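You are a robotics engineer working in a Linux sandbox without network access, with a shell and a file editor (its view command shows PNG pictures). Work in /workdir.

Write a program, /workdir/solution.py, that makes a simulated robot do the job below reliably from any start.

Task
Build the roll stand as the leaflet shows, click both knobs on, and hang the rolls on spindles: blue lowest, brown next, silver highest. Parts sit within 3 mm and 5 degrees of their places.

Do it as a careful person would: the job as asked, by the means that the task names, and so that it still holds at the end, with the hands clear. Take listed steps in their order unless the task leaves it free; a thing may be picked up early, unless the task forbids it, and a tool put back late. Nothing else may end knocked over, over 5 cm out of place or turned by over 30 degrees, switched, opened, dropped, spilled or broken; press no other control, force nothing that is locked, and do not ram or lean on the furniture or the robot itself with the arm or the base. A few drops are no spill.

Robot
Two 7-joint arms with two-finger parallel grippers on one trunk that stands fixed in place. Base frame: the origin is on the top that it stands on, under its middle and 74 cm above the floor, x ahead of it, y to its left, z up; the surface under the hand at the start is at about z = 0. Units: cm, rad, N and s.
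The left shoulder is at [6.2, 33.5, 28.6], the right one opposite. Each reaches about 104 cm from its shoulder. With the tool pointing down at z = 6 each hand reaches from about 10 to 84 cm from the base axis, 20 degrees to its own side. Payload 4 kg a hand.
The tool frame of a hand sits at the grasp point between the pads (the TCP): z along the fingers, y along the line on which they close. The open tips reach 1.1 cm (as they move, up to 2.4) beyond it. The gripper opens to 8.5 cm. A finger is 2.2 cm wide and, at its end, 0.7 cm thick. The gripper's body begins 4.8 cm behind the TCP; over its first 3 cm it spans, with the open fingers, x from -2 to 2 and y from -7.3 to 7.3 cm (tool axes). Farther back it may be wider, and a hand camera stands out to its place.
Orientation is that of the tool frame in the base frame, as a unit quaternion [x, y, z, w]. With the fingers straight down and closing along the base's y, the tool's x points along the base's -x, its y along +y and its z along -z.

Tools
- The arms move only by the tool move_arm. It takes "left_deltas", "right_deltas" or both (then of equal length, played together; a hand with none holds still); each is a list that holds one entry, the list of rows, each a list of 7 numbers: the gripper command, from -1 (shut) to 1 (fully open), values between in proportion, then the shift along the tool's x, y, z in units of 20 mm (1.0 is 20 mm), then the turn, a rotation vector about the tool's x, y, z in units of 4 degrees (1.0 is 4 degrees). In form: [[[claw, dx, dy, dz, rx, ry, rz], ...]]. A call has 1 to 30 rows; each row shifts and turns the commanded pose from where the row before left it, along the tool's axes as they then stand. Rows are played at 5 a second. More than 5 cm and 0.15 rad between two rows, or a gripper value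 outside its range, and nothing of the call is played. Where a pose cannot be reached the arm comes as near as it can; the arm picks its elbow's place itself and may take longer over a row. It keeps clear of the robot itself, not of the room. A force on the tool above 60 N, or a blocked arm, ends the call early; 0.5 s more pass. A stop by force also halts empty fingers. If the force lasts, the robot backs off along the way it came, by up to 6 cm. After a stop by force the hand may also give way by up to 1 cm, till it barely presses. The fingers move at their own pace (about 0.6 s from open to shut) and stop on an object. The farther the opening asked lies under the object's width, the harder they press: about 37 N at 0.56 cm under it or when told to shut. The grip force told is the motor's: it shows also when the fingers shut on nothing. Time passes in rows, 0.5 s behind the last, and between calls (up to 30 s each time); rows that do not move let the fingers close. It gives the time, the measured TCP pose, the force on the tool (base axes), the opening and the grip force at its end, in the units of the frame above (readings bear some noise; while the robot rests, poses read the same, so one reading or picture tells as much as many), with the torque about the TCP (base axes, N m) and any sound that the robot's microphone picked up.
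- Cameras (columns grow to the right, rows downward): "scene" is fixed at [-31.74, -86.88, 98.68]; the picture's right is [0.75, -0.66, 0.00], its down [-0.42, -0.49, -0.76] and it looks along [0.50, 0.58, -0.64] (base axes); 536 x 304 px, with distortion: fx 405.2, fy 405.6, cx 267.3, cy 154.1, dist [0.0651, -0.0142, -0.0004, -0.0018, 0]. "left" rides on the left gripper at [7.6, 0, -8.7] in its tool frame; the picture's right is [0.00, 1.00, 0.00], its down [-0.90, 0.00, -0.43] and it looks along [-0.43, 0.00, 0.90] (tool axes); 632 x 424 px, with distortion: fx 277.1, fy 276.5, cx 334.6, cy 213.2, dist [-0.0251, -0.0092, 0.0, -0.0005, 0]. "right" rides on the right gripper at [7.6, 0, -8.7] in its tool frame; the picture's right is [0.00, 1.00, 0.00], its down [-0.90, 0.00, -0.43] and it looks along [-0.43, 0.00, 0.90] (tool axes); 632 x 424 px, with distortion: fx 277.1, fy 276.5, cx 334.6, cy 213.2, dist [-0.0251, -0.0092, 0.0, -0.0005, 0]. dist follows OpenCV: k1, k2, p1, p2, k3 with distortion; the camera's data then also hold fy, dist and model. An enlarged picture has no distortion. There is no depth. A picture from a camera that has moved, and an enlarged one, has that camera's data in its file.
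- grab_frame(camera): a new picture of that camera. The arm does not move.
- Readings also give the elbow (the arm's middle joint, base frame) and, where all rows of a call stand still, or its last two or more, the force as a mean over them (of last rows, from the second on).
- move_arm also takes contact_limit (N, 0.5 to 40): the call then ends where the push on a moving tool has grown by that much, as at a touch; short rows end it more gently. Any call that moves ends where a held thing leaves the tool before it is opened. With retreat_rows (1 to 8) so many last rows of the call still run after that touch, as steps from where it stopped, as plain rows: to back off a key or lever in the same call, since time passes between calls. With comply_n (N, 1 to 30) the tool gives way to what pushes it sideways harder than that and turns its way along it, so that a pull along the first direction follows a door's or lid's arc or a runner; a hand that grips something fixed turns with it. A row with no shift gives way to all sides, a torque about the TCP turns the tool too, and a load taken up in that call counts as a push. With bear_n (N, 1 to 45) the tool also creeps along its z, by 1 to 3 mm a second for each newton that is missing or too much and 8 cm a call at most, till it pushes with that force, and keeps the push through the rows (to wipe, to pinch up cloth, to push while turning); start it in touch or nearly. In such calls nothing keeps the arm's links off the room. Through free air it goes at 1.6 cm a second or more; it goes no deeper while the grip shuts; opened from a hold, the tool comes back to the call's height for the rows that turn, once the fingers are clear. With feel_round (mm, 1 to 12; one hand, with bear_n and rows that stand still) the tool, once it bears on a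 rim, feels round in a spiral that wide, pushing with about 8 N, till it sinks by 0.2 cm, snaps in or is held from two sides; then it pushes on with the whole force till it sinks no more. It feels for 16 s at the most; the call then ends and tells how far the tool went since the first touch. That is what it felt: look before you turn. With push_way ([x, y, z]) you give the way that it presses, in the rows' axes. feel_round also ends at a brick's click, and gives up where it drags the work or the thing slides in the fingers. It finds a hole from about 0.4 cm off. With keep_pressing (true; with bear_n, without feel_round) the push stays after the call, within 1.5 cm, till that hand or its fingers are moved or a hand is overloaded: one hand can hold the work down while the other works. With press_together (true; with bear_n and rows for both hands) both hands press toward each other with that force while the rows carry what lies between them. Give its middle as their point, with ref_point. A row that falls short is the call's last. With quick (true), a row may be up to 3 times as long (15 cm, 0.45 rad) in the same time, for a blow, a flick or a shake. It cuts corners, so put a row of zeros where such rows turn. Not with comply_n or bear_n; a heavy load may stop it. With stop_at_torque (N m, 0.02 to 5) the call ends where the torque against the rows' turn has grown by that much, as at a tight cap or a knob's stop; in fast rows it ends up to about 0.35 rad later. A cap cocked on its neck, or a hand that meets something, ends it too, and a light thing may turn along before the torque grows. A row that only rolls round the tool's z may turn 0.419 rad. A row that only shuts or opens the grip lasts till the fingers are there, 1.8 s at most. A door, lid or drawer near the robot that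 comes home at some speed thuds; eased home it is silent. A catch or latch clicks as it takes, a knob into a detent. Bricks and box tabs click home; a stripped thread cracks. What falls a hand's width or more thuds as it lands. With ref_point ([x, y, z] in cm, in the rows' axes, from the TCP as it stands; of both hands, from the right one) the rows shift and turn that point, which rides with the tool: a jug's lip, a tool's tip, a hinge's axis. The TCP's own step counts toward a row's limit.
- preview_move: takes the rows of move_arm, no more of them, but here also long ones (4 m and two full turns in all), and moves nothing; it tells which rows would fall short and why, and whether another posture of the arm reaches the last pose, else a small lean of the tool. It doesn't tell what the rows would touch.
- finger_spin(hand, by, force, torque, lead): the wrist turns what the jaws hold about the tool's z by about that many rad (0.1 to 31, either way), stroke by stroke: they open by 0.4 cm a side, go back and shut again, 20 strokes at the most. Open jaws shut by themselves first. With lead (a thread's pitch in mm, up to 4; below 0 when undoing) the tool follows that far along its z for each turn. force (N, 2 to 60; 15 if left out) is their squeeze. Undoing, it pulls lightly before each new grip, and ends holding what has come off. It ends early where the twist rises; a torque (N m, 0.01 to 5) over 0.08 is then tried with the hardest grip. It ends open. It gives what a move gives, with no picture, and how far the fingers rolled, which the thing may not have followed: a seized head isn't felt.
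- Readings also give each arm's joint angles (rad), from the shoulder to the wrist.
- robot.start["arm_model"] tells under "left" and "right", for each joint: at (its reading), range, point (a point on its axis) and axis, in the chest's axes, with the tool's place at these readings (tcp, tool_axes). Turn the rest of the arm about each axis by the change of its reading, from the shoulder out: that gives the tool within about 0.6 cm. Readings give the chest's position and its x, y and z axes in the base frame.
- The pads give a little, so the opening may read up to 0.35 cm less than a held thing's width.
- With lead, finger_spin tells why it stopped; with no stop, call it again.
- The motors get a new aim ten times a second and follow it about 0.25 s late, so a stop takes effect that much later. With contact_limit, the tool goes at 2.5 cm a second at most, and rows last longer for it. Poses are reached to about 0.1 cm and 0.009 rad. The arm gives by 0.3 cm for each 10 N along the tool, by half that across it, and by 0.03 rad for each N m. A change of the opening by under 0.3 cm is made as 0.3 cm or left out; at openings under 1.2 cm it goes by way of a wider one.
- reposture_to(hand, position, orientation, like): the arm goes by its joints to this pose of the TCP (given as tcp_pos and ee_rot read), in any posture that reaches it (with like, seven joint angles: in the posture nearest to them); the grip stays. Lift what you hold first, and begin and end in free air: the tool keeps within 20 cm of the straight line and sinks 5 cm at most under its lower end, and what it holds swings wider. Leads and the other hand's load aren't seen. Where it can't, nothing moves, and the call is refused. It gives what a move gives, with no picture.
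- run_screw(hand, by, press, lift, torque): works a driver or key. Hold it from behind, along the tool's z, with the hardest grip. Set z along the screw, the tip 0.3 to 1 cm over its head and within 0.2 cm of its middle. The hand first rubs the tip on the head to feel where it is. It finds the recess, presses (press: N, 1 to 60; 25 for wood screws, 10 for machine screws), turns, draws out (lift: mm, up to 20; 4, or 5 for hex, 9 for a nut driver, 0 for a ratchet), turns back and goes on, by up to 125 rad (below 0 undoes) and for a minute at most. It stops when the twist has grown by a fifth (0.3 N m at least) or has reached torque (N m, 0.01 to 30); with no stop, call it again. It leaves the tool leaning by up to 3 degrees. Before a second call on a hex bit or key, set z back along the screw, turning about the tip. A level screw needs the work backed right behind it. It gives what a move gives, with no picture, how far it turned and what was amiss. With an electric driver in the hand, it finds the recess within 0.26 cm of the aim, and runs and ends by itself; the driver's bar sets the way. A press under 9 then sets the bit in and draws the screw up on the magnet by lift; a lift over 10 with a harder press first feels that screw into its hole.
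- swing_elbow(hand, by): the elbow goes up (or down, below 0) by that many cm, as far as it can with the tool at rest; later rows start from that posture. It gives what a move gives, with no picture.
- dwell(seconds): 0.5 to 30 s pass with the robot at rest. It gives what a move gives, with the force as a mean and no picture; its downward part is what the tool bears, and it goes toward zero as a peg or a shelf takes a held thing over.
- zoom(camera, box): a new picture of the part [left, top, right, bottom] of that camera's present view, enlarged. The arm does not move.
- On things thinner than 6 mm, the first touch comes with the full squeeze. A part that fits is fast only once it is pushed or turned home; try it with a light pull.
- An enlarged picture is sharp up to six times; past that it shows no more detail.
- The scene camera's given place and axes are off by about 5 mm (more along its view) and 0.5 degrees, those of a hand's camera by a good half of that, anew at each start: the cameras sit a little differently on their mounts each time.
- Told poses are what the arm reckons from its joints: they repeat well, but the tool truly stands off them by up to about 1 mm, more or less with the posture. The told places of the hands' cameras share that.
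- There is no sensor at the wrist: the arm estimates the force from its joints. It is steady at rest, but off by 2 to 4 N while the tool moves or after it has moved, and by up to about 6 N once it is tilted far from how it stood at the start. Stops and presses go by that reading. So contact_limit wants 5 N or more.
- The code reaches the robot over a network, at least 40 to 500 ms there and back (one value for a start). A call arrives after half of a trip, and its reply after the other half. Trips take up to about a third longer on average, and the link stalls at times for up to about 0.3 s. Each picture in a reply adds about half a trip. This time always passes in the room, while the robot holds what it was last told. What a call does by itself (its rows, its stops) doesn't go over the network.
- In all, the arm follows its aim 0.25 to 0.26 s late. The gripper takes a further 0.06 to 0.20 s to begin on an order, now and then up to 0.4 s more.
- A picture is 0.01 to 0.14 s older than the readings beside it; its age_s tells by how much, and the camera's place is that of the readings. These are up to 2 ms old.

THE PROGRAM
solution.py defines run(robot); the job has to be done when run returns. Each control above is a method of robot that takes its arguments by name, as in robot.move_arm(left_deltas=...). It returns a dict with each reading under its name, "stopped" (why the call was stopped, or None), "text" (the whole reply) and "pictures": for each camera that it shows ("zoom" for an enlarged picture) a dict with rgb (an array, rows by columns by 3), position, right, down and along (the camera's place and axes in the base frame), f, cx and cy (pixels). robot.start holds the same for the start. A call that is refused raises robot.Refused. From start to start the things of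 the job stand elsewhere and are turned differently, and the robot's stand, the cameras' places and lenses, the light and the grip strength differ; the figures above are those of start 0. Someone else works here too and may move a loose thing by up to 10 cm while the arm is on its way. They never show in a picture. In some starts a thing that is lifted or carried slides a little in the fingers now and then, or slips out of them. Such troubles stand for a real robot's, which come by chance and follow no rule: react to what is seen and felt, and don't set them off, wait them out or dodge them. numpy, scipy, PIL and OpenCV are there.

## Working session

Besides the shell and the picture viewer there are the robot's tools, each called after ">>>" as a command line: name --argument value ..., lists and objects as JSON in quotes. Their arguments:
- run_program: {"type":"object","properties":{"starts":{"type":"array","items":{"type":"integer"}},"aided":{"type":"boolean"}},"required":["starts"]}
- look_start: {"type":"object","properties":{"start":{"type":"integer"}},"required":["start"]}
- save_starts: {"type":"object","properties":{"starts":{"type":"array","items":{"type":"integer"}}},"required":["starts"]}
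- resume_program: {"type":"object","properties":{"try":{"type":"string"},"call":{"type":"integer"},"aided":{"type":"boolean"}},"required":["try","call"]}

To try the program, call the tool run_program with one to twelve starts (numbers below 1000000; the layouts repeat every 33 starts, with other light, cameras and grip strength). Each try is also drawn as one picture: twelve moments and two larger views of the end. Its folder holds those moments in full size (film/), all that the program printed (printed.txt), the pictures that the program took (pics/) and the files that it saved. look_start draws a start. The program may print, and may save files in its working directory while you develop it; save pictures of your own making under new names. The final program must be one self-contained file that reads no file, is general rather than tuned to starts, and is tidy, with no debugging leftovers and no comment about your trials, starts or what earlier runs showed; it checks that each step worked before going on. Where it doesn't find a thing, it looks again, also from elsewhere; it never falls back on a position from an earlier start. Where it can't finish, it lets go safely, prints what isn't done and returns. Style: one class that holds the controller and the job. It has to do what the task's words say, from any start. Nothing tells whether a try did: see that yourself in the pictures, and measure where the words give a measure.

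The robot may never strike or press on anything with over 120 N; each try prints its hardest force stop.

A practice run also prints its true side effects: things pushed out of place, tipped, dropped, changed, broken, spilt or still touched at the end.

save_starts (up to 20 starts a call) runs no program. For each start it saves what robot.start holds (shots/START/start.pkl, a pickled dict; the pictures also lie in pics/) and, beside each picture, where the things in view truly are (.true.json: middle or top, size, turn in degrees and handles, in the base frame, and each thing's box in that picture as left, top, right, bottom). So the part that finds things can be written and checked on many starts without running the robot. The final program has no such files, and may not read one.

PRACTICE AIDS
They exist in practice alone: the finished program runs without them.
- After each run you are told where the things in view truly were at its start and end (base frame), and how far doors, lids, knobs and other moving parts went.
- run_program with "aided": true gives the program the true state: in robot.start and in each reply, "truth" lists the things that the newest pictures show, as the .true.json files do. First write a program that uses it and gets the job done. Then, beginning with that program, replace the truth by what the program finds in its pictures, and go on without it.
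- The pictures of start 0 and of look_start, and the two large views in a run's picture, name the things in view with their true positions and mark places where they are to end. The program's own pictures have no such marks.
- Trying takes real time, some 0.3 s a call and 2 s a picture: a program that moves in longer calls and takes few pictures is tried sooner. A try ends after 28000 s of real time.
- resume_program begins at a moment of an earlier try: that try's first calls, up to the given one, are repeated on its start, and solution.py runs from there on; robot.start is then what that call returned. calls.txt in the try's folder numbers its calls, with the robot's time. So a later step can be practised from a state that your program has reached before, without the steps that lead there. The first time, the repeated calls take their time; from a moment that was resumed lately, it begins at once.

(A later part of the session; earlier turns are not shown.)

```bash
cd /workdir && cat dev/p2_arm.py
```

```text
class RollStand:
    """The robot's controller and the job."""

    def __init__(self, robot):
        self.robot = robot
        self.arms = {hand: self.arm_model(hand) for hand in HANDS}
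        self.joints, self.tool, self.width = {}, {}, {}
        self.read(robot.start)
        self.asked = {hand: OPEN for hand in HANDS}
        self.holds = {hand: None for hand in HANDS}
        self.mount = {hand: np.eye(4) for hand in HANDS}
        self.white = {}
        self.parts = {}
        self.fixtures = [self.new_part("mast foot", np.eye(4))]
        self.limits = [(Z, 19.0), (-X, -62.0), (-Y, -max(50.0, self.tool["left"][1, 3] + 9))]
        self.done = []

    @staticmethod
    def new_part(kind, pose, name=None):
        return Record(name=name or kind, kind=kind, shape=SHAPES[kind], pose=pose, grip=None, placed=False)

    # ------------------------------------------------------------ the arms' model

    def arm_model(self, hand):
        """Joint axes and tool pose with all joints at zero, where the arm points straight up."""
        told = self.robot.start["arm_model"][hand]
        chest = shift(*self.robot.start["chest position"])
        chest[:3, :3] = np.transpose(self.robot.start["chest axes"])
        points, axes = [], []
        for point, axis, at in zip(told["point"], unit(told["axis"]), told["at"]):
            points.append(moved(chest, np.array(point)))
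            axes.append(chest[:3, :3] @ axis)
            chest = chest @ shift(*point) @ turn(axis, -np.degrees(at)) @ inverse(shift(*point))
        points, axes = np.array(points), np.array(axes)
        skew = np.zeros((7, 4, 4))
        skew[:, :3, :3] = np.cross(np.eye(3), axes[:, None])
        skew[:, :3, 3] = np.cross(points, axes)
        tool = chest @ frame(*told["tool_axes"][:2], told["tcp"])
        low, high = np.transpose(told["range"])
        return Record(points=np.c_[points, np.ones(7)], axes=axes, skew=skew, square=skew @ skew, tool=tool,
                      low=np.maximum(low + 0.06, [-9, -9, -9, 0.3, -9, -9, -9]), high=high - [.06, .06, .06, .03, .06, .04, .06])

    def forward(self, hand, joints):
        """The tool's pose, and a point on each joint's axis and its direction."""
        arm = self.arms[hand]
        links = np.eye(4) + np.sin(joints)[:, None, None] * arm.skew + (1 - np.cos(joints))[:, None, None] * arm.square
        for k in range(1, 7):
            links[k] = links[k - 1] @ links[k]
        return (links[6] @ arm.tool, np.einsum("kij,kj->ki", links[:, :3], arm.points),
                np.einsum("kij,kj->ki", links[:, :3, :3], arm.axes))

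    def follow(self, hand, joints, poses):
        """The postures that the arm takes along these poses, or None where a joint runs out."""
        arm, postures = self.arms[hand], []
        low, high = np.minimum(arm.low, joints), np.maximum(arm.high, joints)
        for pose in poses:
            joints = self.settle(hand, joints, pose)
            if joints is None or np.any(joints < low - 0.01) or np.any(joints > high + 0.01):
                return None
            postures.append(joints)
        return postures

    def settle(self, hand, joints, pose):
        """The posture at this pose that the least joint motion leads to."""
        for _ in range(8):
            tool, points, axes = self.forward(hand, joints)
            error = np.r_[(pose[:3, 3] - tool[:3, 3]) / 100, cv2.Rodrigues(pose[:3, :3] @ tool[:3, :3].T)[0][:, 0]]
            if norm(error) < 5e-4:
                return joints
            jacobian = np.vstack([np.cross(axes, tool[:3, 3] - points).T / 100, axes.T])
            joints = joints + jacobian.T @ np.linalg.solve(jacobian @ jacobian.T + 1e-5 * np.eye(6), error)
        return None

    def postures(self, hand, pose):
        """Elbow-up postures at this pose, the easiest first."""
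        arm = self.arms[hand]
        shoulder = np.r_[arm.points[0, :2], arm.points[1, 2]]
        upper, fore, last = np.diff([arm.points[1, 2], arm.points[3, 2], arm.points[5, 2], arm.tool[2, 3]])
        span = pose[:3, 3] - last * pose[:3, 2] - shoulder
        reach, along = norm(span), unit(span)
        if not 24 < reach < upper + fore - 0.7:
            return []
        foot = (upper ** 2 - fore ** 2 + reach ** 2) / (2 * reach)
        signs = np.sign(arm.axes.sum(1))

        def splits(rotation):
            first, second = np.arctan2(rotation[1, 2], rotation[0, 2]), np.arccos(np.clip(rotation[2, 2], -1, 1))
            third = np.arctan2(rotation[2, 1], -rotation[2, 0])
            return [(first, second, third), (first + np.pi, -second, third + np.pi)]

        found = []
        for swivel in (1, 15, -15, 35, -35, 55, -55):
            aside = turn(along, swivel)[:3, :3] @ unit(Z - along * along[2])
            to_elbow = foot * along + np.sqrt(upper ** 2 - foot ** 2) * aside
            hinge = unit(np.cross(to_elbow, span))
            first = np.column_stack([np.cross(hinge, unit(to_elbow)), hinge, unit(to_elbow)])
            bend = angle(to_elbow, span - to_elbow)
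            rest = (first @ turn(Y, bend)[:3, :3]).T @ pose[:3, :3] @ arm.tool[:3, :3].T
            for a, b in itertools.product(splits(first), splits(rest)):
                joints = (signs * np.r_[a, np.radians(bend), b] + np.pi) % (2 * np.pi) - np.pi
                if np.all(joints > arm.low - 0.05) and np.all(joints < arm.high + 0.05):
                    strain = abs(swivel) / 40 + 0.3 * np.sum(joints[[0, 2, 4]] ** 2) + 0.5 * norm(joints - self.joints[hand])
                    found.append((strain, joints))
        settled = [self.settle(hand, joints, pose) for _, joints in sorted(found, key=lambda item: item[0])[:7]]
        return [q for q in settled if q is not None and np.all(q > arm.low) and np.all(q < arm.high)]

    # ------------------------------------------------------------ room around the arms

    def arm_balls(self, hand, joints):
        """The upper arm and the forearm as rows of x, y, z and radius."""
        points = self.forward(hand, joints)[1]
        centres = np.vstack([np.linspace(points[1], points[3], 9)[2:], np.linspace(points[3], points[5], 8)[1:]])
        return np.c_[centres, np.r_[np.full(6, 5.5), 7.0, np.full(6, 5.0), 6.0]]

    def trunk_balls(self):
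        """The arms' columns and shoulders, and the mast."""
        balls = [(-0.27 * z, 0, 8 + z, 3.0) for z in range(0, 100, 4)]
        for arm in self.arms.values():
            x, y = arm.points[0, :2]
            balls += [(x, y, z, 4.8) for z in np.arange(0, 23, 2.0)] + [(x, y, 25.5, 5.8), (x, y, 29, 6.3)]
        return np.array(balls)

    def load_points(self, hand):
        """What this hand carries, as points in the tool's axes."""
        loads = [moved(part.grip, part.shape.points[::3]) for part in self.holds[hand] or []]
        return np.vstack(loads) if loads else np.zeros((0, 3))

    def standing_balls(self, hand):
        """An arm with its hand as it stands now, in a coarse form."""
        balls = hand_balls(round(self.width[hand], 1))
        fine = balls[:, 3] < 1
        load = self.load_points(hand)[::6]
        balls = np.vstack([balls[~fine], balls[fine][::7] + [0, 0, 0, 0.6], np.c_[load, np.ones(len(load))]])
        return np.vstack([self.arm_balls(hand, self.joints[hand]), np.c_[moved(self.tool[hand], balls[:, :3]), balls[:, 3]]])

    def obstacles(self, hand, without=(), alone=False):
        """All that this hand has to keep clear of; alone leaves out the other arm."""
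        things = [part for part in list(self.parts.values()) + self.fixtures
                  if part.grip is None and not any(part is left_out for left_out in without)]
        balls = self.trunk_balls() if alone else np.vstack([self.trunk_balls(), self.standing_balls(OTHER[hand]) + [0, 0, 0, 1.0]])
        return Record(things=things, balls=balls)

    def room(self, balls, obstacles):
        """The least distance between these balls and the obstacles."""
        centres, radii = balls[:, :3], balls[:, 3]
        least = min(np.min(centres @ normal - offset - radii) for normal, offset in self.limits)
        low, high = centres.min(0) - 12, centres.max(0) + 12
        for thing in obstacles.things:
            near = norm(centres - moved(thing.pose, thing.shape.middle)) - radii < thing.shape.radius + 4
            if near.any():
                least = min(least, np.min(distance(thing.shape, moved(inverse(thing.pose), centres[near])) - radii[near]))
        others = obstacles.balls[np.all((obstacles.balls[:, :3] > low) & (obstacles.balls[:, :3] < high), axis=1)]
        if len(others):
            squares = np.sum(centres ** 2, 1)[:, None] + np.sum(others[:, :3] ** 2, 1) - 2 * centres @ others[:, :3].T
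            least = min(least, np.min(np.sqrt(np.maximum(squares, 0)) - radii[:, None] - others[:, 3]))
        return least

    def hand_room(self, poses, opening, obstacles, load=None, enough=-np.inf):
        """The least room for the hand and its load over these poses; it gives up below enough."""
        balls = hand_balls(round(opening, 1))
        if load is not None and len(load):
            balls = np.vstack([balls, np.c_[load, np.zeros(len(load))]])
        least = np.inf
        for pose in poses:
            least = min(least, self.room(np.c_[moved(pose, balls[:, :3]), balls[:, 3]], obstacles))
            if least < enough:
                break
        return least

    def arm_room(self, hand, postures, obstacles):
        """The least room for the arm's links, and between the hand and its own upper arm."""
        least = np.inf
        for joints in postures:
            balls, tool = self.arm_balls(hand, joints), self.forward(hand, joints)[0]
            fist = moved(tool, np.array([[0, 0, 0], [0, 0, -6], [3, 0, -10], [0, 0, -14]]))
            least = min(least, self.room(balls[1:], obstacles), np.min(norm(fist[:, None] - balls[:5, :3])) - 12)
        return least

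    def passable(self, hand, joints, stops, obstacles):
        """Whether the arm, in this posture at the first stop, can go on through all the others."""
        rest = self.follow(hand, joints, line(stops, 3.0))
        return rest is not None and self.arm_room(hand, [joints] + rest[::-2], obstacles) > 1.0

    def posture_for(self, hand, stops, obstacles):
        return next((joints for joints in self.postures(hand, stops[0]) if self.passable(hand, joints, stops, obstacles)), None)

    # ------------------------------------------------------------ moving

    def read(self, reply):
        for hand in HANDS:
            self.joints[hand] = np.array(reply[hand + "_joint angles"])
            self.tool[hand] = shift(*reply[hand + "_tcp_pos"])
            self.tool[hand][:3, :3] = Rotation.from_quat(reply[hand + "_ee_rot"]).as_matrix()
            self.width[hand] = float(np.clip(reply[hand + "_grip_width"], 0, OPEN))
        self.reply = reply

    def carry_on(self, reply):
        """Takes in a reply, and moves what the hands hold along with them."""
        self.read(reply)
        for hand in HANDS:
            for part in self.holds[hand] or []:
                part.pose = self.tool[hand] @ part.grip
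        return reply["stopped"]

    def rows(self, hand, poses):
        grip = 2 * self.asked[hand] / OPEN - 1
        steps = [gap(a, b) for a, b in zip([self.tool[hand]] + poses, poses)]
        return [[grip] + [float(v) for v in step / [2, 2, 2, 4, 4, 4]] for step in steps]

    def play(self, hand, poses, **options):
        """Moves the tool through the poses; gives why it was stopped, if it was."""
        for first in range(0, len(poses), 30):
            rows = self.rows(hand, poses[first:first + 30])
            stopped = self.carry_on(self.robot.move_arm(**{hand + "_deltas": [rows]}, **options))
            if stopped:
                return stopped
        return None

    def move(self, hand, *stops, step=3.0):
        """A move in free air along straight lines."""
        stopped = self.play(hand, line([self.tool[hand], *stops], step))
        if stopped or norm(gap(self.tool[hand], stops[-1])[:3]) > 1.0:
            raise Trouble(f"the {hand} hand did not get there ({stopped})")

    def home_in(self, hand, pose):
        """A move, and then small ones until the tool stands right at the pose."""
        for _ in range(3):
            off = gap(self.tool[hand], pose)
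            if norm(off[:3]) < 0.06 and norm(off[3:]) < 0.2:
                break
            self.move(hand, pose, step=2.0)

    def fingers(self, hand, opening):
        self.asked[hand] = float(np.clip(opening, 0, OPEN))
        self.play(hand, [self.tool[hand]])

    def sweep_is_clear(self, hand, a, b, obstacles, margin):
        """Whether the arm can swing by its joints from posture a to posture b."""
        count = int(np.abs(b - a).max() / 0.07) + 2
        postures = np.linspace(a, b, count)
        poses = [self.forward(hand, joints)[0] for joints in postures]
        places = np.array([pose[:3, 3] for pose in poses])
        if np.max(norm(places - np.linspace(places[0], places[-1], count))) > 14 or places[:, 2].min() < places[[0, -1], 2].min() - 3:
            return False
        opening, load = self.width[hand], self.load_points(hand)
        need = min(margin, self.hand_room([poses[0], poses[-1]], opening, obstacles, load) - 0.3)
        middle_first = sorted(range(1, count - 1), key=lambda k: (k % 4 > 0, abs(k - count / 2)))
        if self.hand_room([poses[k] for k in middle_first], opening, obstacles, load, need) < need:
            return False
        return self.arm_room(hand, postures[::3], obstacles) > min(1.0, self.arm_room(hand, [a, b], obstacles) - 0.3)

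    def route(self, hand, goal, margin):
        """Postures that lead from the present one to the goal by clear swings, or None."""
        obstacles, start = self.obstacles(hand), self.joints[hand]
        if self.sweep_is_clear(hand, start, goal, obstacles, margin):
            return [goal]
        nodes = [start, goal]
        for end in (start, goal):
            pose = self.forward(hand, end)[0]
            outward = unit((pose[:3, 3] - self.arms[hand].points[0, :3]) * [1, 1, 0])
            for way in (8 * Z, 16 * Z, 26 * Z, -10 * pose[:3, 2], 12 * Z + 10 * outward, 22 * Z + 14 * outward):
                postures = self.follow(hand, end, line([pose, shift(*way) @ pose]))
                nodes += postures[-1:] if postures else []
        for between in np.linspace(start, goal, 5)[1:-1]:
            pose = self.forward(hand, between)[0]
            for place in (np.r_[pose[:2, 3], 30.0], np.r_[pose[:2, 3], 40.0], np.r_[36.0, 0.5 * pose[1, 3], 36.0]):
                postures = self.follow(hand, between, line([pose, shift(*(place - pose[:3, 3])) @ pose]))
                nodes += postures[-1:] if postures else []
        opening, load = self.width[hand], self.load_points(hand)
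        nodes[2:] = [q for q in nodes[2:] if self.hand_room([self.forward(hand, q)[0]], opening, obstacles, load) > margin]

        def length(i, j):
            return norm((nodes[i] - nodes[j]) * [1, 2, 1, 2, 0.5, 1, 0.3])

        queue, reached = [(0.0, 0.0, [0])], set()
        while queue:
            _, cost, path = heapq.heappop(queue)
            last = path[-1]
            if last in reached or (last and not self.sweep_is_clear(hand, nodes[path[-2]], nodes[last], obstacles, margin)):
                continue
            if last == 1:
                return [nodes[k] for k in path[1:]]
            reached.add(last)
            for k in set(range(len(nodes))) - reached:
                total = cost + length(last, k) + 0.5
                heapq.heappush(queue, (total + length(k, 1), total, path + [k]))
        return None

    def curve(self, hand, a, b):
        """Tool poses, a row apart, along which the joints turn evenly from posture a to posture b."""
        shares = np.linspace(0, 1, 25)
        poses = [self.forward(hand, a + share * (b - a))[0] for share in shares]
        ways = np.array([gap(*pair) for pair in zip(poses, poses[1:])])
        rows = np.r_[0, np.cumsum(np.maximum(norm(ways[:, :3]) / 3.6, norm(ways[:, 3:]) / 7) + 1e-6)]
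        marks = np.r_[np.linspace(0.4, rows[-1] - 0.4, int(rows[-1]) + 2) if rows[-1] > 1 else [], rows[-1]]
        return [self.forward(hand, a + share * (b - a))[0] for share in np.interp(marks, rows, shares)]

    def reposture(self, hand, joints):
        if np.abs(self.joints[hand] - joints).max() < 0.1:
            return
        pose = self.forward(hand, joints)[0]
        try:
            stopped = self.carry_on(self.robot.reposture_to(hand=hand, position=pose[:3, 3].tolist(), like=joints.tolist(),
                                                            orientation=Rotation.from_matrix(pose[:3, :3]).as_quat().tolist()))
        except self.robot.Refused as refusal:
            raise Trouble(f"the {hand} arm cannot swing there ({refusal})") from None
        if stopped:
            raise Trouble(f"the {hand} arm was stopped on its way ({stopped})")

    def travel(self, hand, goal, stops=()):
        """Takes the arm to a posture, or one as good for going on through the stops, round whatever is in the way."""
        nodes = self.route(hand, goal, 3.0) or self.route(hand, goal, 1.2)
        if nodes is None:
            raise Trouble(f"no clear way for the {hand} arm")
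        obstacles = self.obstacles(hand)
        for a, b in zip([self.joints[hand]] + nodes, nodes):
            poses = self.curve(hand, a, b)
            postures = self.follow(hand, self.joints[hand], poses)
            if postures is None or self.arm_room(hand, postures[::2], obstacles) < min(1.0, self.arm_room(hand, [a, b], obstacles) - 0.3):
                self.reposture(hand, a)
                self.reposture(hand, b)
            elif stopped := self.play(hand, poses):
                raise Trouble(f"the {hand} arm was stopped on its way ({stopped})")
        elbows = [self.forward(hand, joints)[1][3] for joints in (self.joints[hand], goal)]
        if norm(elbows[0] - elbows[1]) > 14 or not self.passable(hand, self.joints[hand], [self.tool[hand], *stops], obstacles):
            self.reposture(hand, goal)

    def visit(self, hand, poses):
        """Takes the hand to one of these poses, an early one or one that is easy to get to; tells whether it did."""
        obstacles, choices = self.obstacles(hand), []
        for rank, pose in enumerate(poses):
            if len(choices) < 4 and self.hand_room([pose], self.width[hand], obstacles, self.load_points(hand)) > 1.5:
                joints = self.posture_for(hand, [pose], obstacles)
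                if joints is not None:
                    choices.append((0.3 * rank + np.abs(joints - self.joints[hand]).max() + 3 * max(abs(joints[6]) - 2.5, 0), joints))
        for _, joints in sorted(choices, key=lambda choice: choice[0]):
            try:
                self.travel(hand, joints)
                return True
            except Trouble as trouble:
                print(trouble)
        return False
```

```bash
cd /workdir && cat dev/p3_vision.py dev/p4_survey.py
```

```text
    # ------------------------------------------------------------ seeing

    def look(self, hand, box=None):
        """A picture from this hand's camera, or an enlarged one of a box in it."""
        reply = self.robot.grab_frame(camera=hand) if box is None else self.robot.zoom(camera=hand, box=box)
        return self.new_view(hand, reply["pictures"][hand if box is None else "zoom"])

    def new_view(self, hand, picture):
        told = frame(picture["right"], picture["down"], picture["position"])
        view = Record(hand=hand, told=told, pose=told @ self.mount[hand], dist=picture.get("dist", np.zeros(5)),
                      focal=np.array([picture["f"], picture.get("fy", picture["f"])]),
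                      centre=np.array([picture["cx"], picture["cy"]]),
                      image=cv2.GaussianBlur(np.float32(picture["rgb"]), (0, 0), 0.6))
        view.screen = self.robot_depths(view)
        tints = np.log(cv2.GaussianBlur(view.image, (0, 0), 0.7) + 2)
        view.tints = np.dstack([tints[..., 0] - tints[..., 1], tints[..., 2] - tints[..., 1], tints[..., 1]])
        if hand not in self.white:
            self.white[hand] = self.bench_tint(view)
        view.tints -= np.float32([*self.white[hand][:2], np.percentile(view.tints[::4, ::4, 2], 80)])
        return view

    def robot_depths(self, view):
        """At a quarter of the picture's size, how far off the robot itself blocks the view."""
        rows, columns = np.indices(np.array(view.image.shape[:2]) // 4 + 1)
        flat = (4 * np.dstack([columns, rows]) - view.centre) / view.focal
        rays = np.float32(unit(np.dstack([flat * (1 - view.dist[0] * np.sum(flat ** 2, -1, keepdims=True)), np.ones(rows.shape)])))
        depths = np.full(rows.shape, 1000, np.float32)
        other = OTHER[view.hand]
        body = hand_balls(round(self.width[other], 1))
        body = body[body[:, 3] > 1]
        balls = np.vstack([self.trunk_balls(), np.c_[moved(self.tool[other], body[:, :3]), body[:, 3]]]
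                          + [self.arm_balls(hand, self.joints[hand]) for hand in HANDS])
        for centre, radius in zip(moved(inverse(view.pose), balls[:, :3]), balls[:, 3]):
            if centre[2] > 0 and norm(centre) > radius + 2:
                depths[rays @ np.float32(centre) > np.sqrt(centre @ centre - radius ** 2)] = centre[2]
        for hand in HANDS:
            palm = (1.7, [(3.4, -4.8), (3.4, -8.0), (0, -8.0), (0, -4.8)])
            for (half, corners), side in itertools.product(finger_pieces(round(self.width[hand], 1)) + [palm], (-1, 1)):
                corners = np.array([(x, side * y, z) for y, z in corners for x in (-half, half)])
                pixels, away = project(view, moved(self.tool[hand], corners))
                if away.min() > 0.5:
                    cv2.fillConvexPoly(depths, cv2.convexHull(np.int32(np.clip(pixels * 4, -1e5, 1e5))), 0.0, shift=4)
        return cv2.erode(depths, np.ones((3, 3)))

    @staticmethod
    def bench_tint(view):
        """The commonest light and nearly neutral tint where the bench top lies in the view."""
        points = np.array(list(itertools.product(np.arange(0, 50, 1.5), np.arange(-55, 55, 1.5), [0.0])))
        pixels, depths = project(view, points)
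        tints = sample(view.tints, pixels)[in_sight(view, pixels, depths)]
        tints = tints[norm(tints[:, :2] - [0.08, -0.11]) < 0.22]
        tints = tints[tints[:, 2] > np.percentile(tints[:, 2], 55)]
        near = norm((tints[:, None] - tints) / [0.03, 0.04, 0.2]) < 1
        return np.median(tints[near[np.argmax(near.sum(1))]], 0)

    @staticmethod
    def body(parts, spread, axes=None):
        """Parts that move as one, with their leeway along and about the given axes (else the bench's, turned with the part)."""
        if axes is None:
            pose = parts[0].pose
            ahead = pose[:3, 0] if abs(pose[2, 0]) < 0.7 else pose[:3, 1]
            axes = shift(*moved(pose, parts[0].shape.middle)) @ turn(Z, heading(ahead))
        return Record(parts=parts, spread=np.array(spread, float), axes=axes, went=np.zeros(6),
                      places=[inverse(axes) @ part.pose for part in parts])

    def traces(self, body, view, leeway):
        """For each part of the body that shows, its edges and the colour steps within the leeway of them."""
        for part in body.parts:
            edges = outline(part, view, self.parts.values())
            if len(edges.points) > 3:
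                reach = np.clip(np.percentile(norm(leverage(edges, body.axes) * leeway), 80) * 2.5 + 3, 4, 45)
                yield edges, steps_across(view, edges, part.shape.colour, int(reach))

    @staticmethod
    def nudge(body, step):
        body.went = gap(body.axes, body.axes @ motion(body.went) @ motion(step))
        for part, place in zip(body.parts, body.places):
            part.pose = body.axes @ motion(body.went) @ place

    @staticmethod
    def stacked(traces):
        """Offsets, weights and pixels per cm of all traces together."""
        most = max(places.shape[1] for _, (places, _) in traces)
        return ([np.vstack([np.pad(steps[k], ((0, 0), (0, most - steps[k].shape[1]))) for _, steps in traces]) for k in (0, 1)]
                + [np.concatenate([norm(edges.gain) for edges, _ in traces])])

    def snap(self, body, views, guesses=30):
        """Brings a body from anywhere within its leeway roughly onto its edges."""
        traces = [trace for view in views for trace in self.traces(body, view, body.spread)]
        if traces:
            slopes = np.vstack([leverage(edges, body.axes) for edges, _ in traces])
            firsts = np.random.default_rng(0).normal(size=(guesses, 6)) * body.spread * np.linspace(0, 1.3, guesses)[:, None]
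            blur = 0.35 * np.median(norm(slopes * body.spread) / self.stacked(traces)[2])
            some = slice(None, None, len(slopes) // 400 + 1)
            self.nudge(body, align(slopes[some], *[rows[some] for rows in self.stacked(traces)], firsts, -body.went,
                                   body.spread, blur * 0.7 ** np.arange(9)))

    def fit(self, bodies, views, loose=(), mounts=False, blurs=(0.15, 0.04)):
        """Lays the bodies exactly on their edges; loose views, and if asked the cameras' mounts, may give as well."""
        spread = np.concatenate([body.spread for body in bodies] + [[0.07] * 3 + [0.07] * 3] * len(loose)
                                + [[0.25, 0.25, 0.45] + [0.35] * 3] * 2 * mounts)
        given = np.zeros((len(loose), 6))
        for blur in blurs:
            traces, slopes = [], []
            for (b, body), view in itertools.product(enumerate(bodies), views):
                for edges, steps in self.traces(body, view, np.r_[[blur] * 3, 0, 0, 0]):
                    rows = np.zeros((len(edges.points), len(spread) // 6, 6))
                    rows[:, b] = leverage(edges, body.axes @ motion(body.went))
                    columns = [len(bodies) + k for k, other in enumerate(loose) if other is view]
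                    rows[:, columns + [HANDS.index(view.hand) - 2] * mounts] = -leverage(edges, view.pose)[:, None]
                    traces.append((edges, steps))
                    slopes.append(rows.reshape(len(rows), -1))
            if not traces:
                return
            went = np.concatenate([body.went for body in bodies] + list(given)
                                  + [gap(np.eye(4), self.mount[hand]) for hand in HANDS] * mounts)
            step = align(np.vstack(slopes), *self.stacked(traces), np.zeros((1, len(spread))), -went, spread,
                         blur * 0.7 ** np.arange(7)).reshape(-1, 6)
            for body, part_step in zip(bodies, step):
                self.nudge(body, part_step)
            given += step[len(bodies):len(bodies) + len(loose)]
            for hand, mount_step in zip(HANDS * mounts, step[-2:]):
                self.mount[hand] = self.mount[hand] @ motion(mount_step)
            for view in views:
                view.pose = view.told @ self.mount[view.hand]
            for view, offset in zip(loose, given):
                view.pose = view.pose @ motion(offset)

    def match(self, part, views, claims=None):
        """How well the part shows on all its sides where it is thought to be (0 to 1), and how many cm of edge are in sight."""
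        hits, counts = np.zeros(8), np.zeros(8)
        for k, view in enumerate(views):
            edges = outline(part, view, self.parts.values())
            if len(edges.points) > 3:
                places, weights = steps_across(view, edges, part.shape.colour, 4)
                width = np.hypot(1.0, 0.05 * norm(edges.gain))[:, None]
                hit = np.max(weights * np.exp(-0.5 * (places / width) ** 2), 1)
                if claims:
                    hit *= 1 - 0.7 * sample(claims[k], edges.pixels)
                outward = edges.gain @ self.body([part], 0).axes[:3, :3]
                sides = np.rint(np.arctan2(outward[:, 1], outward[:, 0]) * 4 / np.pi).astype(int) % 8
                hits += np.bincount(sides, hit * np.where(edges.rim, 1.0, 0.3), 8)
                counts += np.bincount(sides, np.where(edges.rim, 1.0, 0.3), 8)
        return (np.sum(np.sqrt(hits)) / (np.sum(np.sqrt(counts)) + 1)) ** 2, counts.sum() * part.shape.step

    def claimed(self, view, but):
        """A mask of the edges in the view that belong to known parts."""
        mask = np.zeros(view.image.shape[:2], np.float32)
        for part in self.parts.values():
            if part is not but:
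                edges = outline(part, view, [other for other in self.parts.values() if other is not but])
                along = edges.across[:, ::-1] * [1, -1] * norm(edges.gain)[:, None] * part.shape.step / 2
                cv2.polylines(mask, list(np.int32(np.rint(np.stack([edges.pixels - along, edges.pixels + along], 1)))), False, 1.0, 2)
        return mask

    def plan_view(self, part, views, cells, height):
        """Seen from above at this height: where the part's colour shows, and how strong and which way the edges run."""
        points = np.dstack([cells, np.full(cells.shape[:2], height)])
        total, count = np.zeros((3,) + cells.shape[:2], np.float32), np.zeros(cells.shape[:2], np.float32)
        for view in views:
            pixels, depths = project(view, points)
            taken = np.zeros(view.image.shape[:2], np.float32)
            for other in self.parts.values():
                corners, away = project(view, moved(other.pose, other.shape.points))
                if other is not part and other.shape.colour != "grey" and np.sum(away > 1) > 2:
                    cv2.fillConvexPoly(taken, cv2.convexHull(np.int32(corners[away > 1])), 1.0)
            free = in_sight(view, pixels, depths) & (sample(cv2.dilate(taken, np.ones((5, 5))), pixels) < 0.5)
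            tints = sample(cv2.blur(view.tints, (2, 2)), pixels)
            total += free * np.array([likeness(tints, part.shape.colour), *edge_field(tints * [2, 2, 1], 0.06)])
            count += free
        total[0] += 0.1 * 0.2
        return total / (count + 0.1)

    def candidates(self, part, rest, views, area, count):
        """The poses in the area at which the part, resting this way, gets the most votes from the views."""
        cells = np.dstack(np.meshgrid(*[np.arange(low - 18, high + 18, CELL) for low, high in area]))
        size = [fft.next_fast_len(n) for n in cells.shape[:2]]
        heights = moved(rest, part.shape.points)[:, 2]
        layers = np.linspace(heights.min(), heights.max(), 5 if np.ptp(heights) > 6 else 2)
        half = int(part.shape.radius / CELL) + 6
        patch = np.dstack(np.meshgrid(*[CELL / 3 * np.arange(-3 * half - 1, 3 * half + 2)] * 2))
        yaws = np.arange(0, 360 if part.kind == "panel" else 180, max(3, 30 / part.shape.radius))
        votes = np.zeros((len(yaws), size[0], size[1] // 2 + 1), np.complex64)
        for low, high in zip(layers, layers[1:]):
            fields = fft.rfft2(self.plan_view(part, views, cells, (low + high) / 2)[:3 if len(layers) == 2 else 1], size)
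            foot = np.float32(np.any([distance(part.shape, moved(inverse(rest), np.dstack([patch, np.full(patch.shape[:2], z)]))) < 0.05
                                      for z in np.linspace(low + 0.15, high - 0.15, 5)], 0))
            for k, yaw in enumerate(yaws):
                turned = cv2.warpAffine(foot, cv2.getRotationMatrix2D([3 * half + 1] * 2, -yaw, 1), foot.shape)
                inside = cv2.resize(turned, [2 * half + 1] * 2, interpolation=cv2.INTER_AREA)
                ring, sides = cv2.dilate(inside, np.ones((7, 7))) - inside, edge_field(inside[..., None], 0.3)
                kernels = [inside / inside.sum() - 0.6 * ring / ring.sum(), *sides / np.hypot(*sides).sum()]
                votes[k] += np.sum(fields * np.conj(fft.rfft2(np.float32(kernels[:len(fields)]), size)), 0)
        votes = np.roll(fft.irfft2(votes, size), (half, half), (1, 2))[:, :cells.shape[0], :cells.shape[1]]
        votes[:, np.any((cells < np.transpose(area)[0]) | (cells > np.transpose(area)[1]), -1)] = -9
        poses = []
        for _ in range(count):
            k, row, column = np.unravel_index(np.argmax(votes), votes.shape)
            poses.append(shift(*cells[row, column]) @ turn(Z, yaws[k]) @ rest)
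            alike = abs(np.sin(np.radians(yaws - yaws[k]) * 180 / (yaws[-1] + yaws[1]))) < 1.5 / part.shape.radius
            votes[alike] -= 9 * (norm(cells - cells[row, column]) < 2.2)
        return poses

    def find(self, part, views, rests, area):
        """Looks for the part all over the area; gives the match at the best place, where it leaves the part."""
        found, claims = [], [self.claimed(view, part) for view in views]
        for rest, spread in rests:
            for pose in self.candidates(part, rest, views, area, 12 if part.kind in ("panel", "silver") else 4):
                part.pose = pose
                self.snap(self.body([part], spread), views, 12)
                self.fit([self.body([part], spread)], views, blurs=(0.2,))
                score, seen = self.match(part, views, claims)
                found.append((score * min(1.0, seen / part.shape.radius / 2.5) * (not self.overlaps(part)), part.pose))
        score, part.pose = max(found, key=lambda item: item[0])
        return score

    def overlaps(self, part):
        """Whether the part would reach deep into the bench or into another part."""
        points = moved(part.pose, part.shape.points)
        return points[:, 2].min() < -0.7 or any(
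            np.mean(distance(other.shape, moved(inverse(other.pose), points)) < -0.1) > 0.12
            for other in self.parts.values() if other is not part and other.shape.colour != "grey")

    # ------------------------------------------------------------ finding the parts

    def glance(self, hand, target, reach, lean=0.0, yaws=None):
        """A view of the target from above, in a list that is empty if the hand cannot get there."""
        yaws = yaws or (-90, -60, -120, -30, -150, 90, 150, 30)
        if self.visit(hand, [viewpoint(target, reach + more, yaw, lean) for more in (0, 5) for yaw in yaws]):
            return [self.look(hand)]
        return []

    def lookouts(self):
        """Further places to look from: hand and point of the bench."""
        wall = -self.limits[2][1]
        return [("left", (16, min(wall - 14, 54), 0)), ("left", (18, 12, 0)), ("right", (16, -50, 0)), ("right", (18, -14, 0)),
                ("left", (42, wall - 26, 0)), ("right", (42, wall - 90, 0))]

    def locate(self, name, kind, views, area, lookouts):
        """Finds a part in the views, and takes more views from the lookouts until it is sure."""
        part = self.new_part(kind, np.eye(4), name)
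        while (score := self.find(part, views[-7:], RESTS[kind], area)) < SURE[kind] and lookouts:
            views += self.glance(*lookouts.pop(0), 44)
        print(name, round(score, 2), part.pose[:3, 3].round(1))  # DEV
        if score < 0.7 * SURE[kind]:
            raise Trouble(f"the {name} is nowhere to be seen")
        self.parts[name] = part
        return part

    def survey(self):
        """Finds all parts, and how the cameras sit on the hands."""
        views, near = [], []
        for hand, side in (("left", 1), ("right", -1)):
            views += self.glance(hand, (26, 29 * side, 0), 52, yaws=(-35, -60, -10, -90))
        base = self.locate("base", "base", views, [(15, 50), (-30, 40)], [("right", (32, -10, 0)), ("left", (32, 15, 0))])
        middle = base.pose[:3, 3] + BASE_TOP * Z
        self.limits[2] = (-Y, -middle[1] - 56)
        for hand, side in (("right", -1), ("left", 1)):
            self.make_way(hand, [middle])
            near += self.glance(hand, middle, 33, 15, (-60, -40, -80)) + self.glance(hand, middle, 34, 5, (-170, -150, 170, -125))
            views += self.glance(hand, (35, middle[1] + 32 * side, 0), 47, yaws=(-150, -125, -100, 180))
        self.snap(self.body([base], FLAT), near)
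        self.fit([self.body([base], STILL)], views + near, views + near, mounts=True, blurs=(0.6, 0.4, 0.2, 0.1))
        lookouts, bench = self.lookouts(), [(-4, 52), (middle[1] - 62, middle[1] + 62)]
        for name in ("tie", "rail", "spindle 1", "spindle 2", "spindle 3", "blue", "brown", "panel 1", "panel 2"):
            self.locate(name, name.split()[0], views, bench, lookouts)
        self.fit([self.body([part], STILL) for part in self.parts.values() if part.kind not in SEATS], views + near, views + near, mounts=True)
        for name, side in (("left tray", 1), ("right tray", -1)):
            tray = self.locate(name, name, views, [(22, 45), sorted(middle[1] + side * np.array([20, 52]))], [])
            tray.pose = tray.pose @ turn(Z, -90 * round(heading(tray.pose[:3, 0]) / 90))
        for name in ("knob 1", "knob 2", "silver"):
            self.locate(name, name.split()[0], views, bench, lookouts)
        left, right = (self.parts[name].pose[:3, 3] for name in ("left tray", "right tray"))
        leaflet = unit(np.array([-26.5, 0, 19.3]))
        self.limits = [(Z, 0.0), (-X, -right[0] - 38), (-Y, -max((left[1] + right[1]) / 2 + 56, left[1] + 21)),
                       (leaflet, leaflet[0] * (right[0] + 15))]

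    def make_way(self, hand, places):
        """Takes the other arm aside, if it is near the places where this hand is going to work."""
        other, places = OTHER[hand], np.array(places)[:, :2]
        shoulder = self.arms[hand].points[0, :2]
        lanes = np.vstack([np.linspace(shoulder, place, 8) for place in places])

        def distance_to(point):
            return np.min(norm(lanes - point[:2]))

        if distance_to(self.tool[other][:3, 3]) > 31 and self.tool[other][2, 3] > 20:
            return
        wall = -self.limits[2][1]
        spots = [(x, y, 36.0) for x in (34, 22, 44) for y in ((wall - 17, wall - 26) if other == "left" else (-40, -52, -62))]
        spots.sort(key=lambda spot: 0.1 * norm(spot - self.tool[other][:3, 3]) - min(distance_to(np.array(spot)), 36))
        yaw = heading(-self.tool[other][:3, 0])
        for spot in spots:
            if self.visit(other, [shift(*spot) @ turn(Z, turned) @ DOWN for turned in (yaw, -90, 180, 90)]):
                return
        raise Trouble(f"the {other} arm cannot make way")
```

```bash
cd /workdir && cat dev/p5_handle.py dev/h_panel.py dev/rec.py build.py dev/util.py
```

```text
    # ------------------------------------------------------------ choosing holds

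    def approach(self, tool):
        """The stops for taking something with the tool at this pose."""
        return [tool @ shift(z=-7), tool, shift(z=7) @ tool]

    def delivery(self, tool, rise):
        """The stops for setting something down with the tool at this pose."""
        return [shift(z=rise) @ tool, tool, tool @ shift(z=-7)]

    def easiest(self, hand, part, poses, hold, opening, stops_for, joints, limit):
        """Of the part's poses, the one at which this hold is the easiest: its cost, the pose and the posture."""
        obstacles, best = self.obstacles(hand, [part], alone=True), (limit, None, None)
        tools = [pose @ hold for pose in poses]
        now = self.forward(hand, joints)[0]
        costs = [angle(tool[:3, 2], -Z) / 30 + norm(gap(now, tool)[3:]) / 400 for tool in tools]
        for k in np.argsort(costs):
            if costs[k] >= best[0]:
                break
            stops = stops_for(tools[k])
            room = self.hand_room([stops[1]] + line(stops[:2], 1.2) + line(stops[1:], 2.5), opening, obstacles, enough=0.02)
            cost = costs[k] + 4 * max(0.45 - room, 0)
            if room >= 0.02 and cost < best[0] and (posture := self.posture_for(hand, stops, obstacles)) is not None:
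                cost += 0.1 * np.abs(posture - joints).max() + max(abs(posture[6]) - 2.6, 0) + 3 * max(0.7 - posture[3], 0)
                if cost < best[0]:
                    best = (cost, poses[k], posture)
        return best

    def plan(self, part, goals, rise, hands=HANDS):
        """The best hand and hold for taking the part to one of the goal poses, or None."""
        best, least = None, 30.0
        for hand in sorted(hands, key=lambda side: norm(self.arms[side].points[0, :3] - part.pose[:3, 3])):
            for cost, hold, opening in holds(part.kind):
                if cost >= least:
                    break
                taking, pose, posture = self.easiest(hand, part, twins(part.kind, part.pose), hold, opening,
                                                     self.approach, self.joints[hand], least - cost)
                if pose is None:
                    continue
                setting, goal, _ = self.easiest(hand, part, goals, hold, part.shape.width + RELEASE,
                                                lambda tool: self.delivery(tool, rise), posture, least - cost - taking)
                if goal is not None:
                    least = cost + taking + setting
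                    best = Record(cost=least, hand=hand, hold=hold, opening=opening, pose=pose, goal=goal, rise=rise)
            least -= 0.5
        return best

    # ------------------------------------------------------------ taking and setting down

    def go(self, hand, stops, without=()):
        """Takes the hand to the first of the stops, in a posture that is good for the others."""
        posture = self.posture_for(hand, stops, self.obstacles(hand, without))
        if posture is None:
            raise Trouble(f"the {hand} arm cannot reach there")
        self.travel(hand, posture, stops[1:])

    def pick(self, part, plan):
        hand, part.pose = plan.hand, plan.pose
        self.fingers(hand, plan.opening)
        self.go(hand, self.approach(part.pose @ plan.hold), [part])
        view = self.look(hand)
        body = self.body([part], (0.3, 0.3, 0.15, 0.5, 0.5, 1.0))
        self.snap(body, [view])
        self.fit([body], [view])
        score, seen = self.match(part, [view])
        print("pick", part.name, hand, body.went, round(score, 2), round(seen))  # DEV
        if score < 0.6 * SURE[part.kind]:
            raise Trouble(f"the {part.name} is not where it was")
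        back, grasp, lifted = self.approach(part.pose @ plan.hold)
        self.move(hand, back, grasp @ shift(z=-5))
        if self.play(hand, line([self.tool[hand], grasp], 0.5), contact_limit=10):
            raise Trouble(f"the {hand} hand met something on its way to the {part.name}")
        self.fingers(hand, 0)
        if abs(self.width[hand] + 0.1 - part.shape.width) > 0.35:
            raise Trouble(f"the {hand} hand has no proper hold on the {part.name}")
        off = gap(np.eye(4), inverse(self.tool[hand]) @ grasp) * [1, 0, 1, 0, 1, 0]
        part.grip, self.holds[hand] = motion(off) @ inverse(plan.hold), [part]
        self.move(hand, shift(z=2) @ self.tool[hand], step=0.7)
        self.move(hand, lifted, step=2.0)
        self.sight(hand)

    def sight(self, hand, bodies=()):
        """Measures how the load sits in the hand, and in the same picture where the other bodies are."""
        view = self.look(hand)
        loads = [self.body([part], IN_HAND, self.tool[hand]) for part in self.holds[hand]]
        for body in [*loads, *bodies]:
            self.snap(body, [view])
        self.fit([*loads, *bodies], [view])
        for part, body in zip(self.holds[hand], loads):
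            score, seen = self.match(part, [view])
            print(" in hand", part.name, body.went, round(score, 2), round(seen), [b.went for b in bodies])  # DEV
            part.grip = inverse(self.tool[hand]) @ part.pose
        return view

    def release(self, hand):
        opening = self.holds[hand][0].shape.width + RELEASE
        for part in self.holds[hand]:
            part.grip = None
        self.holds[hand] = None
        self.fingers(hand, opening)
        self.move(hand, self.tool[hand] @ shift(z=-2), step=1.0)
        self.move(hand, self.tool[hand] @ shift(z=-5))

    # ------------------------------------------------------------ building

    def stand(self):
        """The base with all that is in its place, as one body."""
        base = self.parts["base"]
        return self.body([base] + [part for part in self.parts.values() if part.placed], (0.25, 0.25, 0.15, 0.15, 0.15, 0.6))

    def aim(self, hand, part, place, rise):
        """Brings the part right above its place on the stand; gives the tool's pose for the place itself."""
        for _ in range(3):
            self.sight(hand, [self.stand()])
            target = self.parts["base"].pose @ place @ inverse(part.grip)
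            off = gap(self.tool[hand], shift(z=rise) @ target)
            self.home_in(hand, shift(z=rise) @ target)
            if norm(off[:3]) < 0.3 and norm(off[3:]) < 1.0:
                break
        return target

    def lower(self, hand, target, force):
        """Goes down until the load meets something; gives how far above the target that is."""
        self.play(hand, line([self.tool[hand], shift(z=-0.3) @ target], 0.25), contact_limit=force)
        return self.tool[hand][2, 3] - target[2, 3]
def box_at(view, point, half):
    (u, v), d = project(view, np.array(point)); r = max(53, half * 277 / d)
    u = np.clip(u, r, 631 - r); v = np.clip(v, r * .67, 423 - r * .67)
    return [int(u - r), int(v - r * .67), int(u + r), int(v + r * .67)]
def run(robot):
    robot = Rec(robot); j = RollStand(robot)
    j.survey()
    print('survey', j.reply['t'], round(time.time() - robot.t0), [gap(np.eye(4), m) for m in j.mount.values()])
    base = j.parts['base']
    if base.pose[:3, 1] @ (j.arms['left'].points[0, :3] - base.pose[:3, 3]) < 0: base.pose = base.pose @ turn(Z, 180)
    for name, place, rise in (('panel 1', PLACES['panel'][0], 1.6), ('panel 2', PLACES['panel'][1], 1.6), ('rail', PLACES['rail'][0], 3.0), ('tie', PLACES['tie'][0], 2.6)):
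        part = j.parts[name]; t = time.time()
        plan = j.plan(part, twins(part.kind, base.pose @ place), rise + 1)
        print(name, plan.hand, round(plan.cost, 2), round(time.time() - t, 1))
        place = inverse(base.pose) @ plan.goal; hand = plan.hand
        j.make_way(hand, [part.pose[:3, 3], plan.goal[:3, 3]])
        j.pick(part, plan)
        j.go(hand, j.delivery(base.pose @ place @ inverse(part.grip), rise + 1), [part])
        target = j.aim(hand, part, place, rise)
        v = j.look(hand); r = robot.dwell(seconds=0.5); j.read(r); v2 = j.look(hand)
        print(' cam', gap(j.tool[hand] @ shift(*CAMERA) @ turn(Y, -CAMERA_PITCH) @ turn(Z, 90), v.told), gap(v.told, v2.told))
        h = j.lower(hand, target, 8)
        print(' lower', round(h, 2), j.reply['stopped'], j.reply[hand + '_force'], j.reply[hand + '_ft_torque'], robot.n)
        if h > 0.3:
            r = robot.move_arm(**{hand + '_deltas': [[[-1, 0, 0, 0, 0, 0, 0]] * 3]}, bear_n=12, feel_round=3); j.carry_on(r)
            print(' feel', gap(target, j.tool[hand]), r['text'][:300])
        j.look(hand)
        j.release(hand); part.placed = True; part.pose = base.pose @ place
        j.look(hand)
    print(round(time.time() - robot.t0), round(robot.sim))
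import pickle, time, traceback
np.set_printoptions(precision=2, suppress=True, linewidth=200)
class Rec:
    def __init__(s, r):
        s._r = r; s.start = r.start; s.Refused = r.Refused; s.f = open('log.pkl', 'wb'); s.t0 = time.time(); s.sim = 0; s.n = 0
        s.put('start', {}, r.start)
    def put(s, n, k, o):
        if isinstance(o, dict):
            o = dict(o); o['pictures'] = {c: {a: (cv2.imencode('.png', b)[1] if a == 'rgb' else b) for a, b in p.items()} for c, p in o.get('pictures', {}).items()}
        pickle.dump((n, k, o), s.f); s.f.flush()
    def __getattr__(s, n):
        def f(**k):
            t = time.time()
            try:
                o = getattr(s._r, n)(**k)
            except s.Refused as e:
                s.put(n, k, str(e)); raise
            s.sim += time.time() - t; s.n += 1
            s.put(n, k, o)
            return o
        return f
import sys,glob
src=''.join(open(f).read() for f in sorted(glob.glob('/workdir/dev/p[0-9]_*.py')))
open('/workdir/dev/rs.py','w').write(src)
if len(sys.argv)>1:
    src+='\n\n'+open('/workdir/dev/rec.py').read()+'\n'+open(sys.argv[1]).read()
open('/workdir/solution.py','w').write(src)
import pickle, cv2, numpy as np, sys
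sys.path.insert(0,'/workdir/dev')
from rs import *
np.set_printoptions(precision=3, suppress=True, linewidth=200)
KIND={'roll stand base':'base','stepped end panel':'panel','roll spindle':'spindle','small freezer bag roll':'blue','small parchment roll':'brown','small foil roll':'silver','notched rail':'rail','tie bar':'tie','stud knob':'knob'}
def readlog(d):
    out=[]
    with open(d+'/log.pkl','rb') as f:
        while True:
            try: n,k,o=pickle.load(f)
            except (EOFError,pickle.UnpicklingError): break
            out.append((n,k,o))
    return out
def dec(o):
    o=dict(o); o['pictures']={c:dict(p,rgb=cv2.imdecode(p['rgb'],1)) for c,p in o['pictures'].items()}
    return o
def truepose(t):
    k=KIND.get(t['name'])
    if k is None: return None,None
    P=shift(*t['centre'])@turn(Z,t['yaw'])
    if k=='base': P=P@shift(0,0,-1)
    if k=='panel': P=P@shift(0,0,-6.85)@UPRIGHT
    if k=='rail': P=P@UPRIGHT
    if k=='knob': P=P@frame(Z,Y)
    return k,P
class Dummy:
    class Refused(Exception): pass
    def __init__(s,start): s.start=start
```

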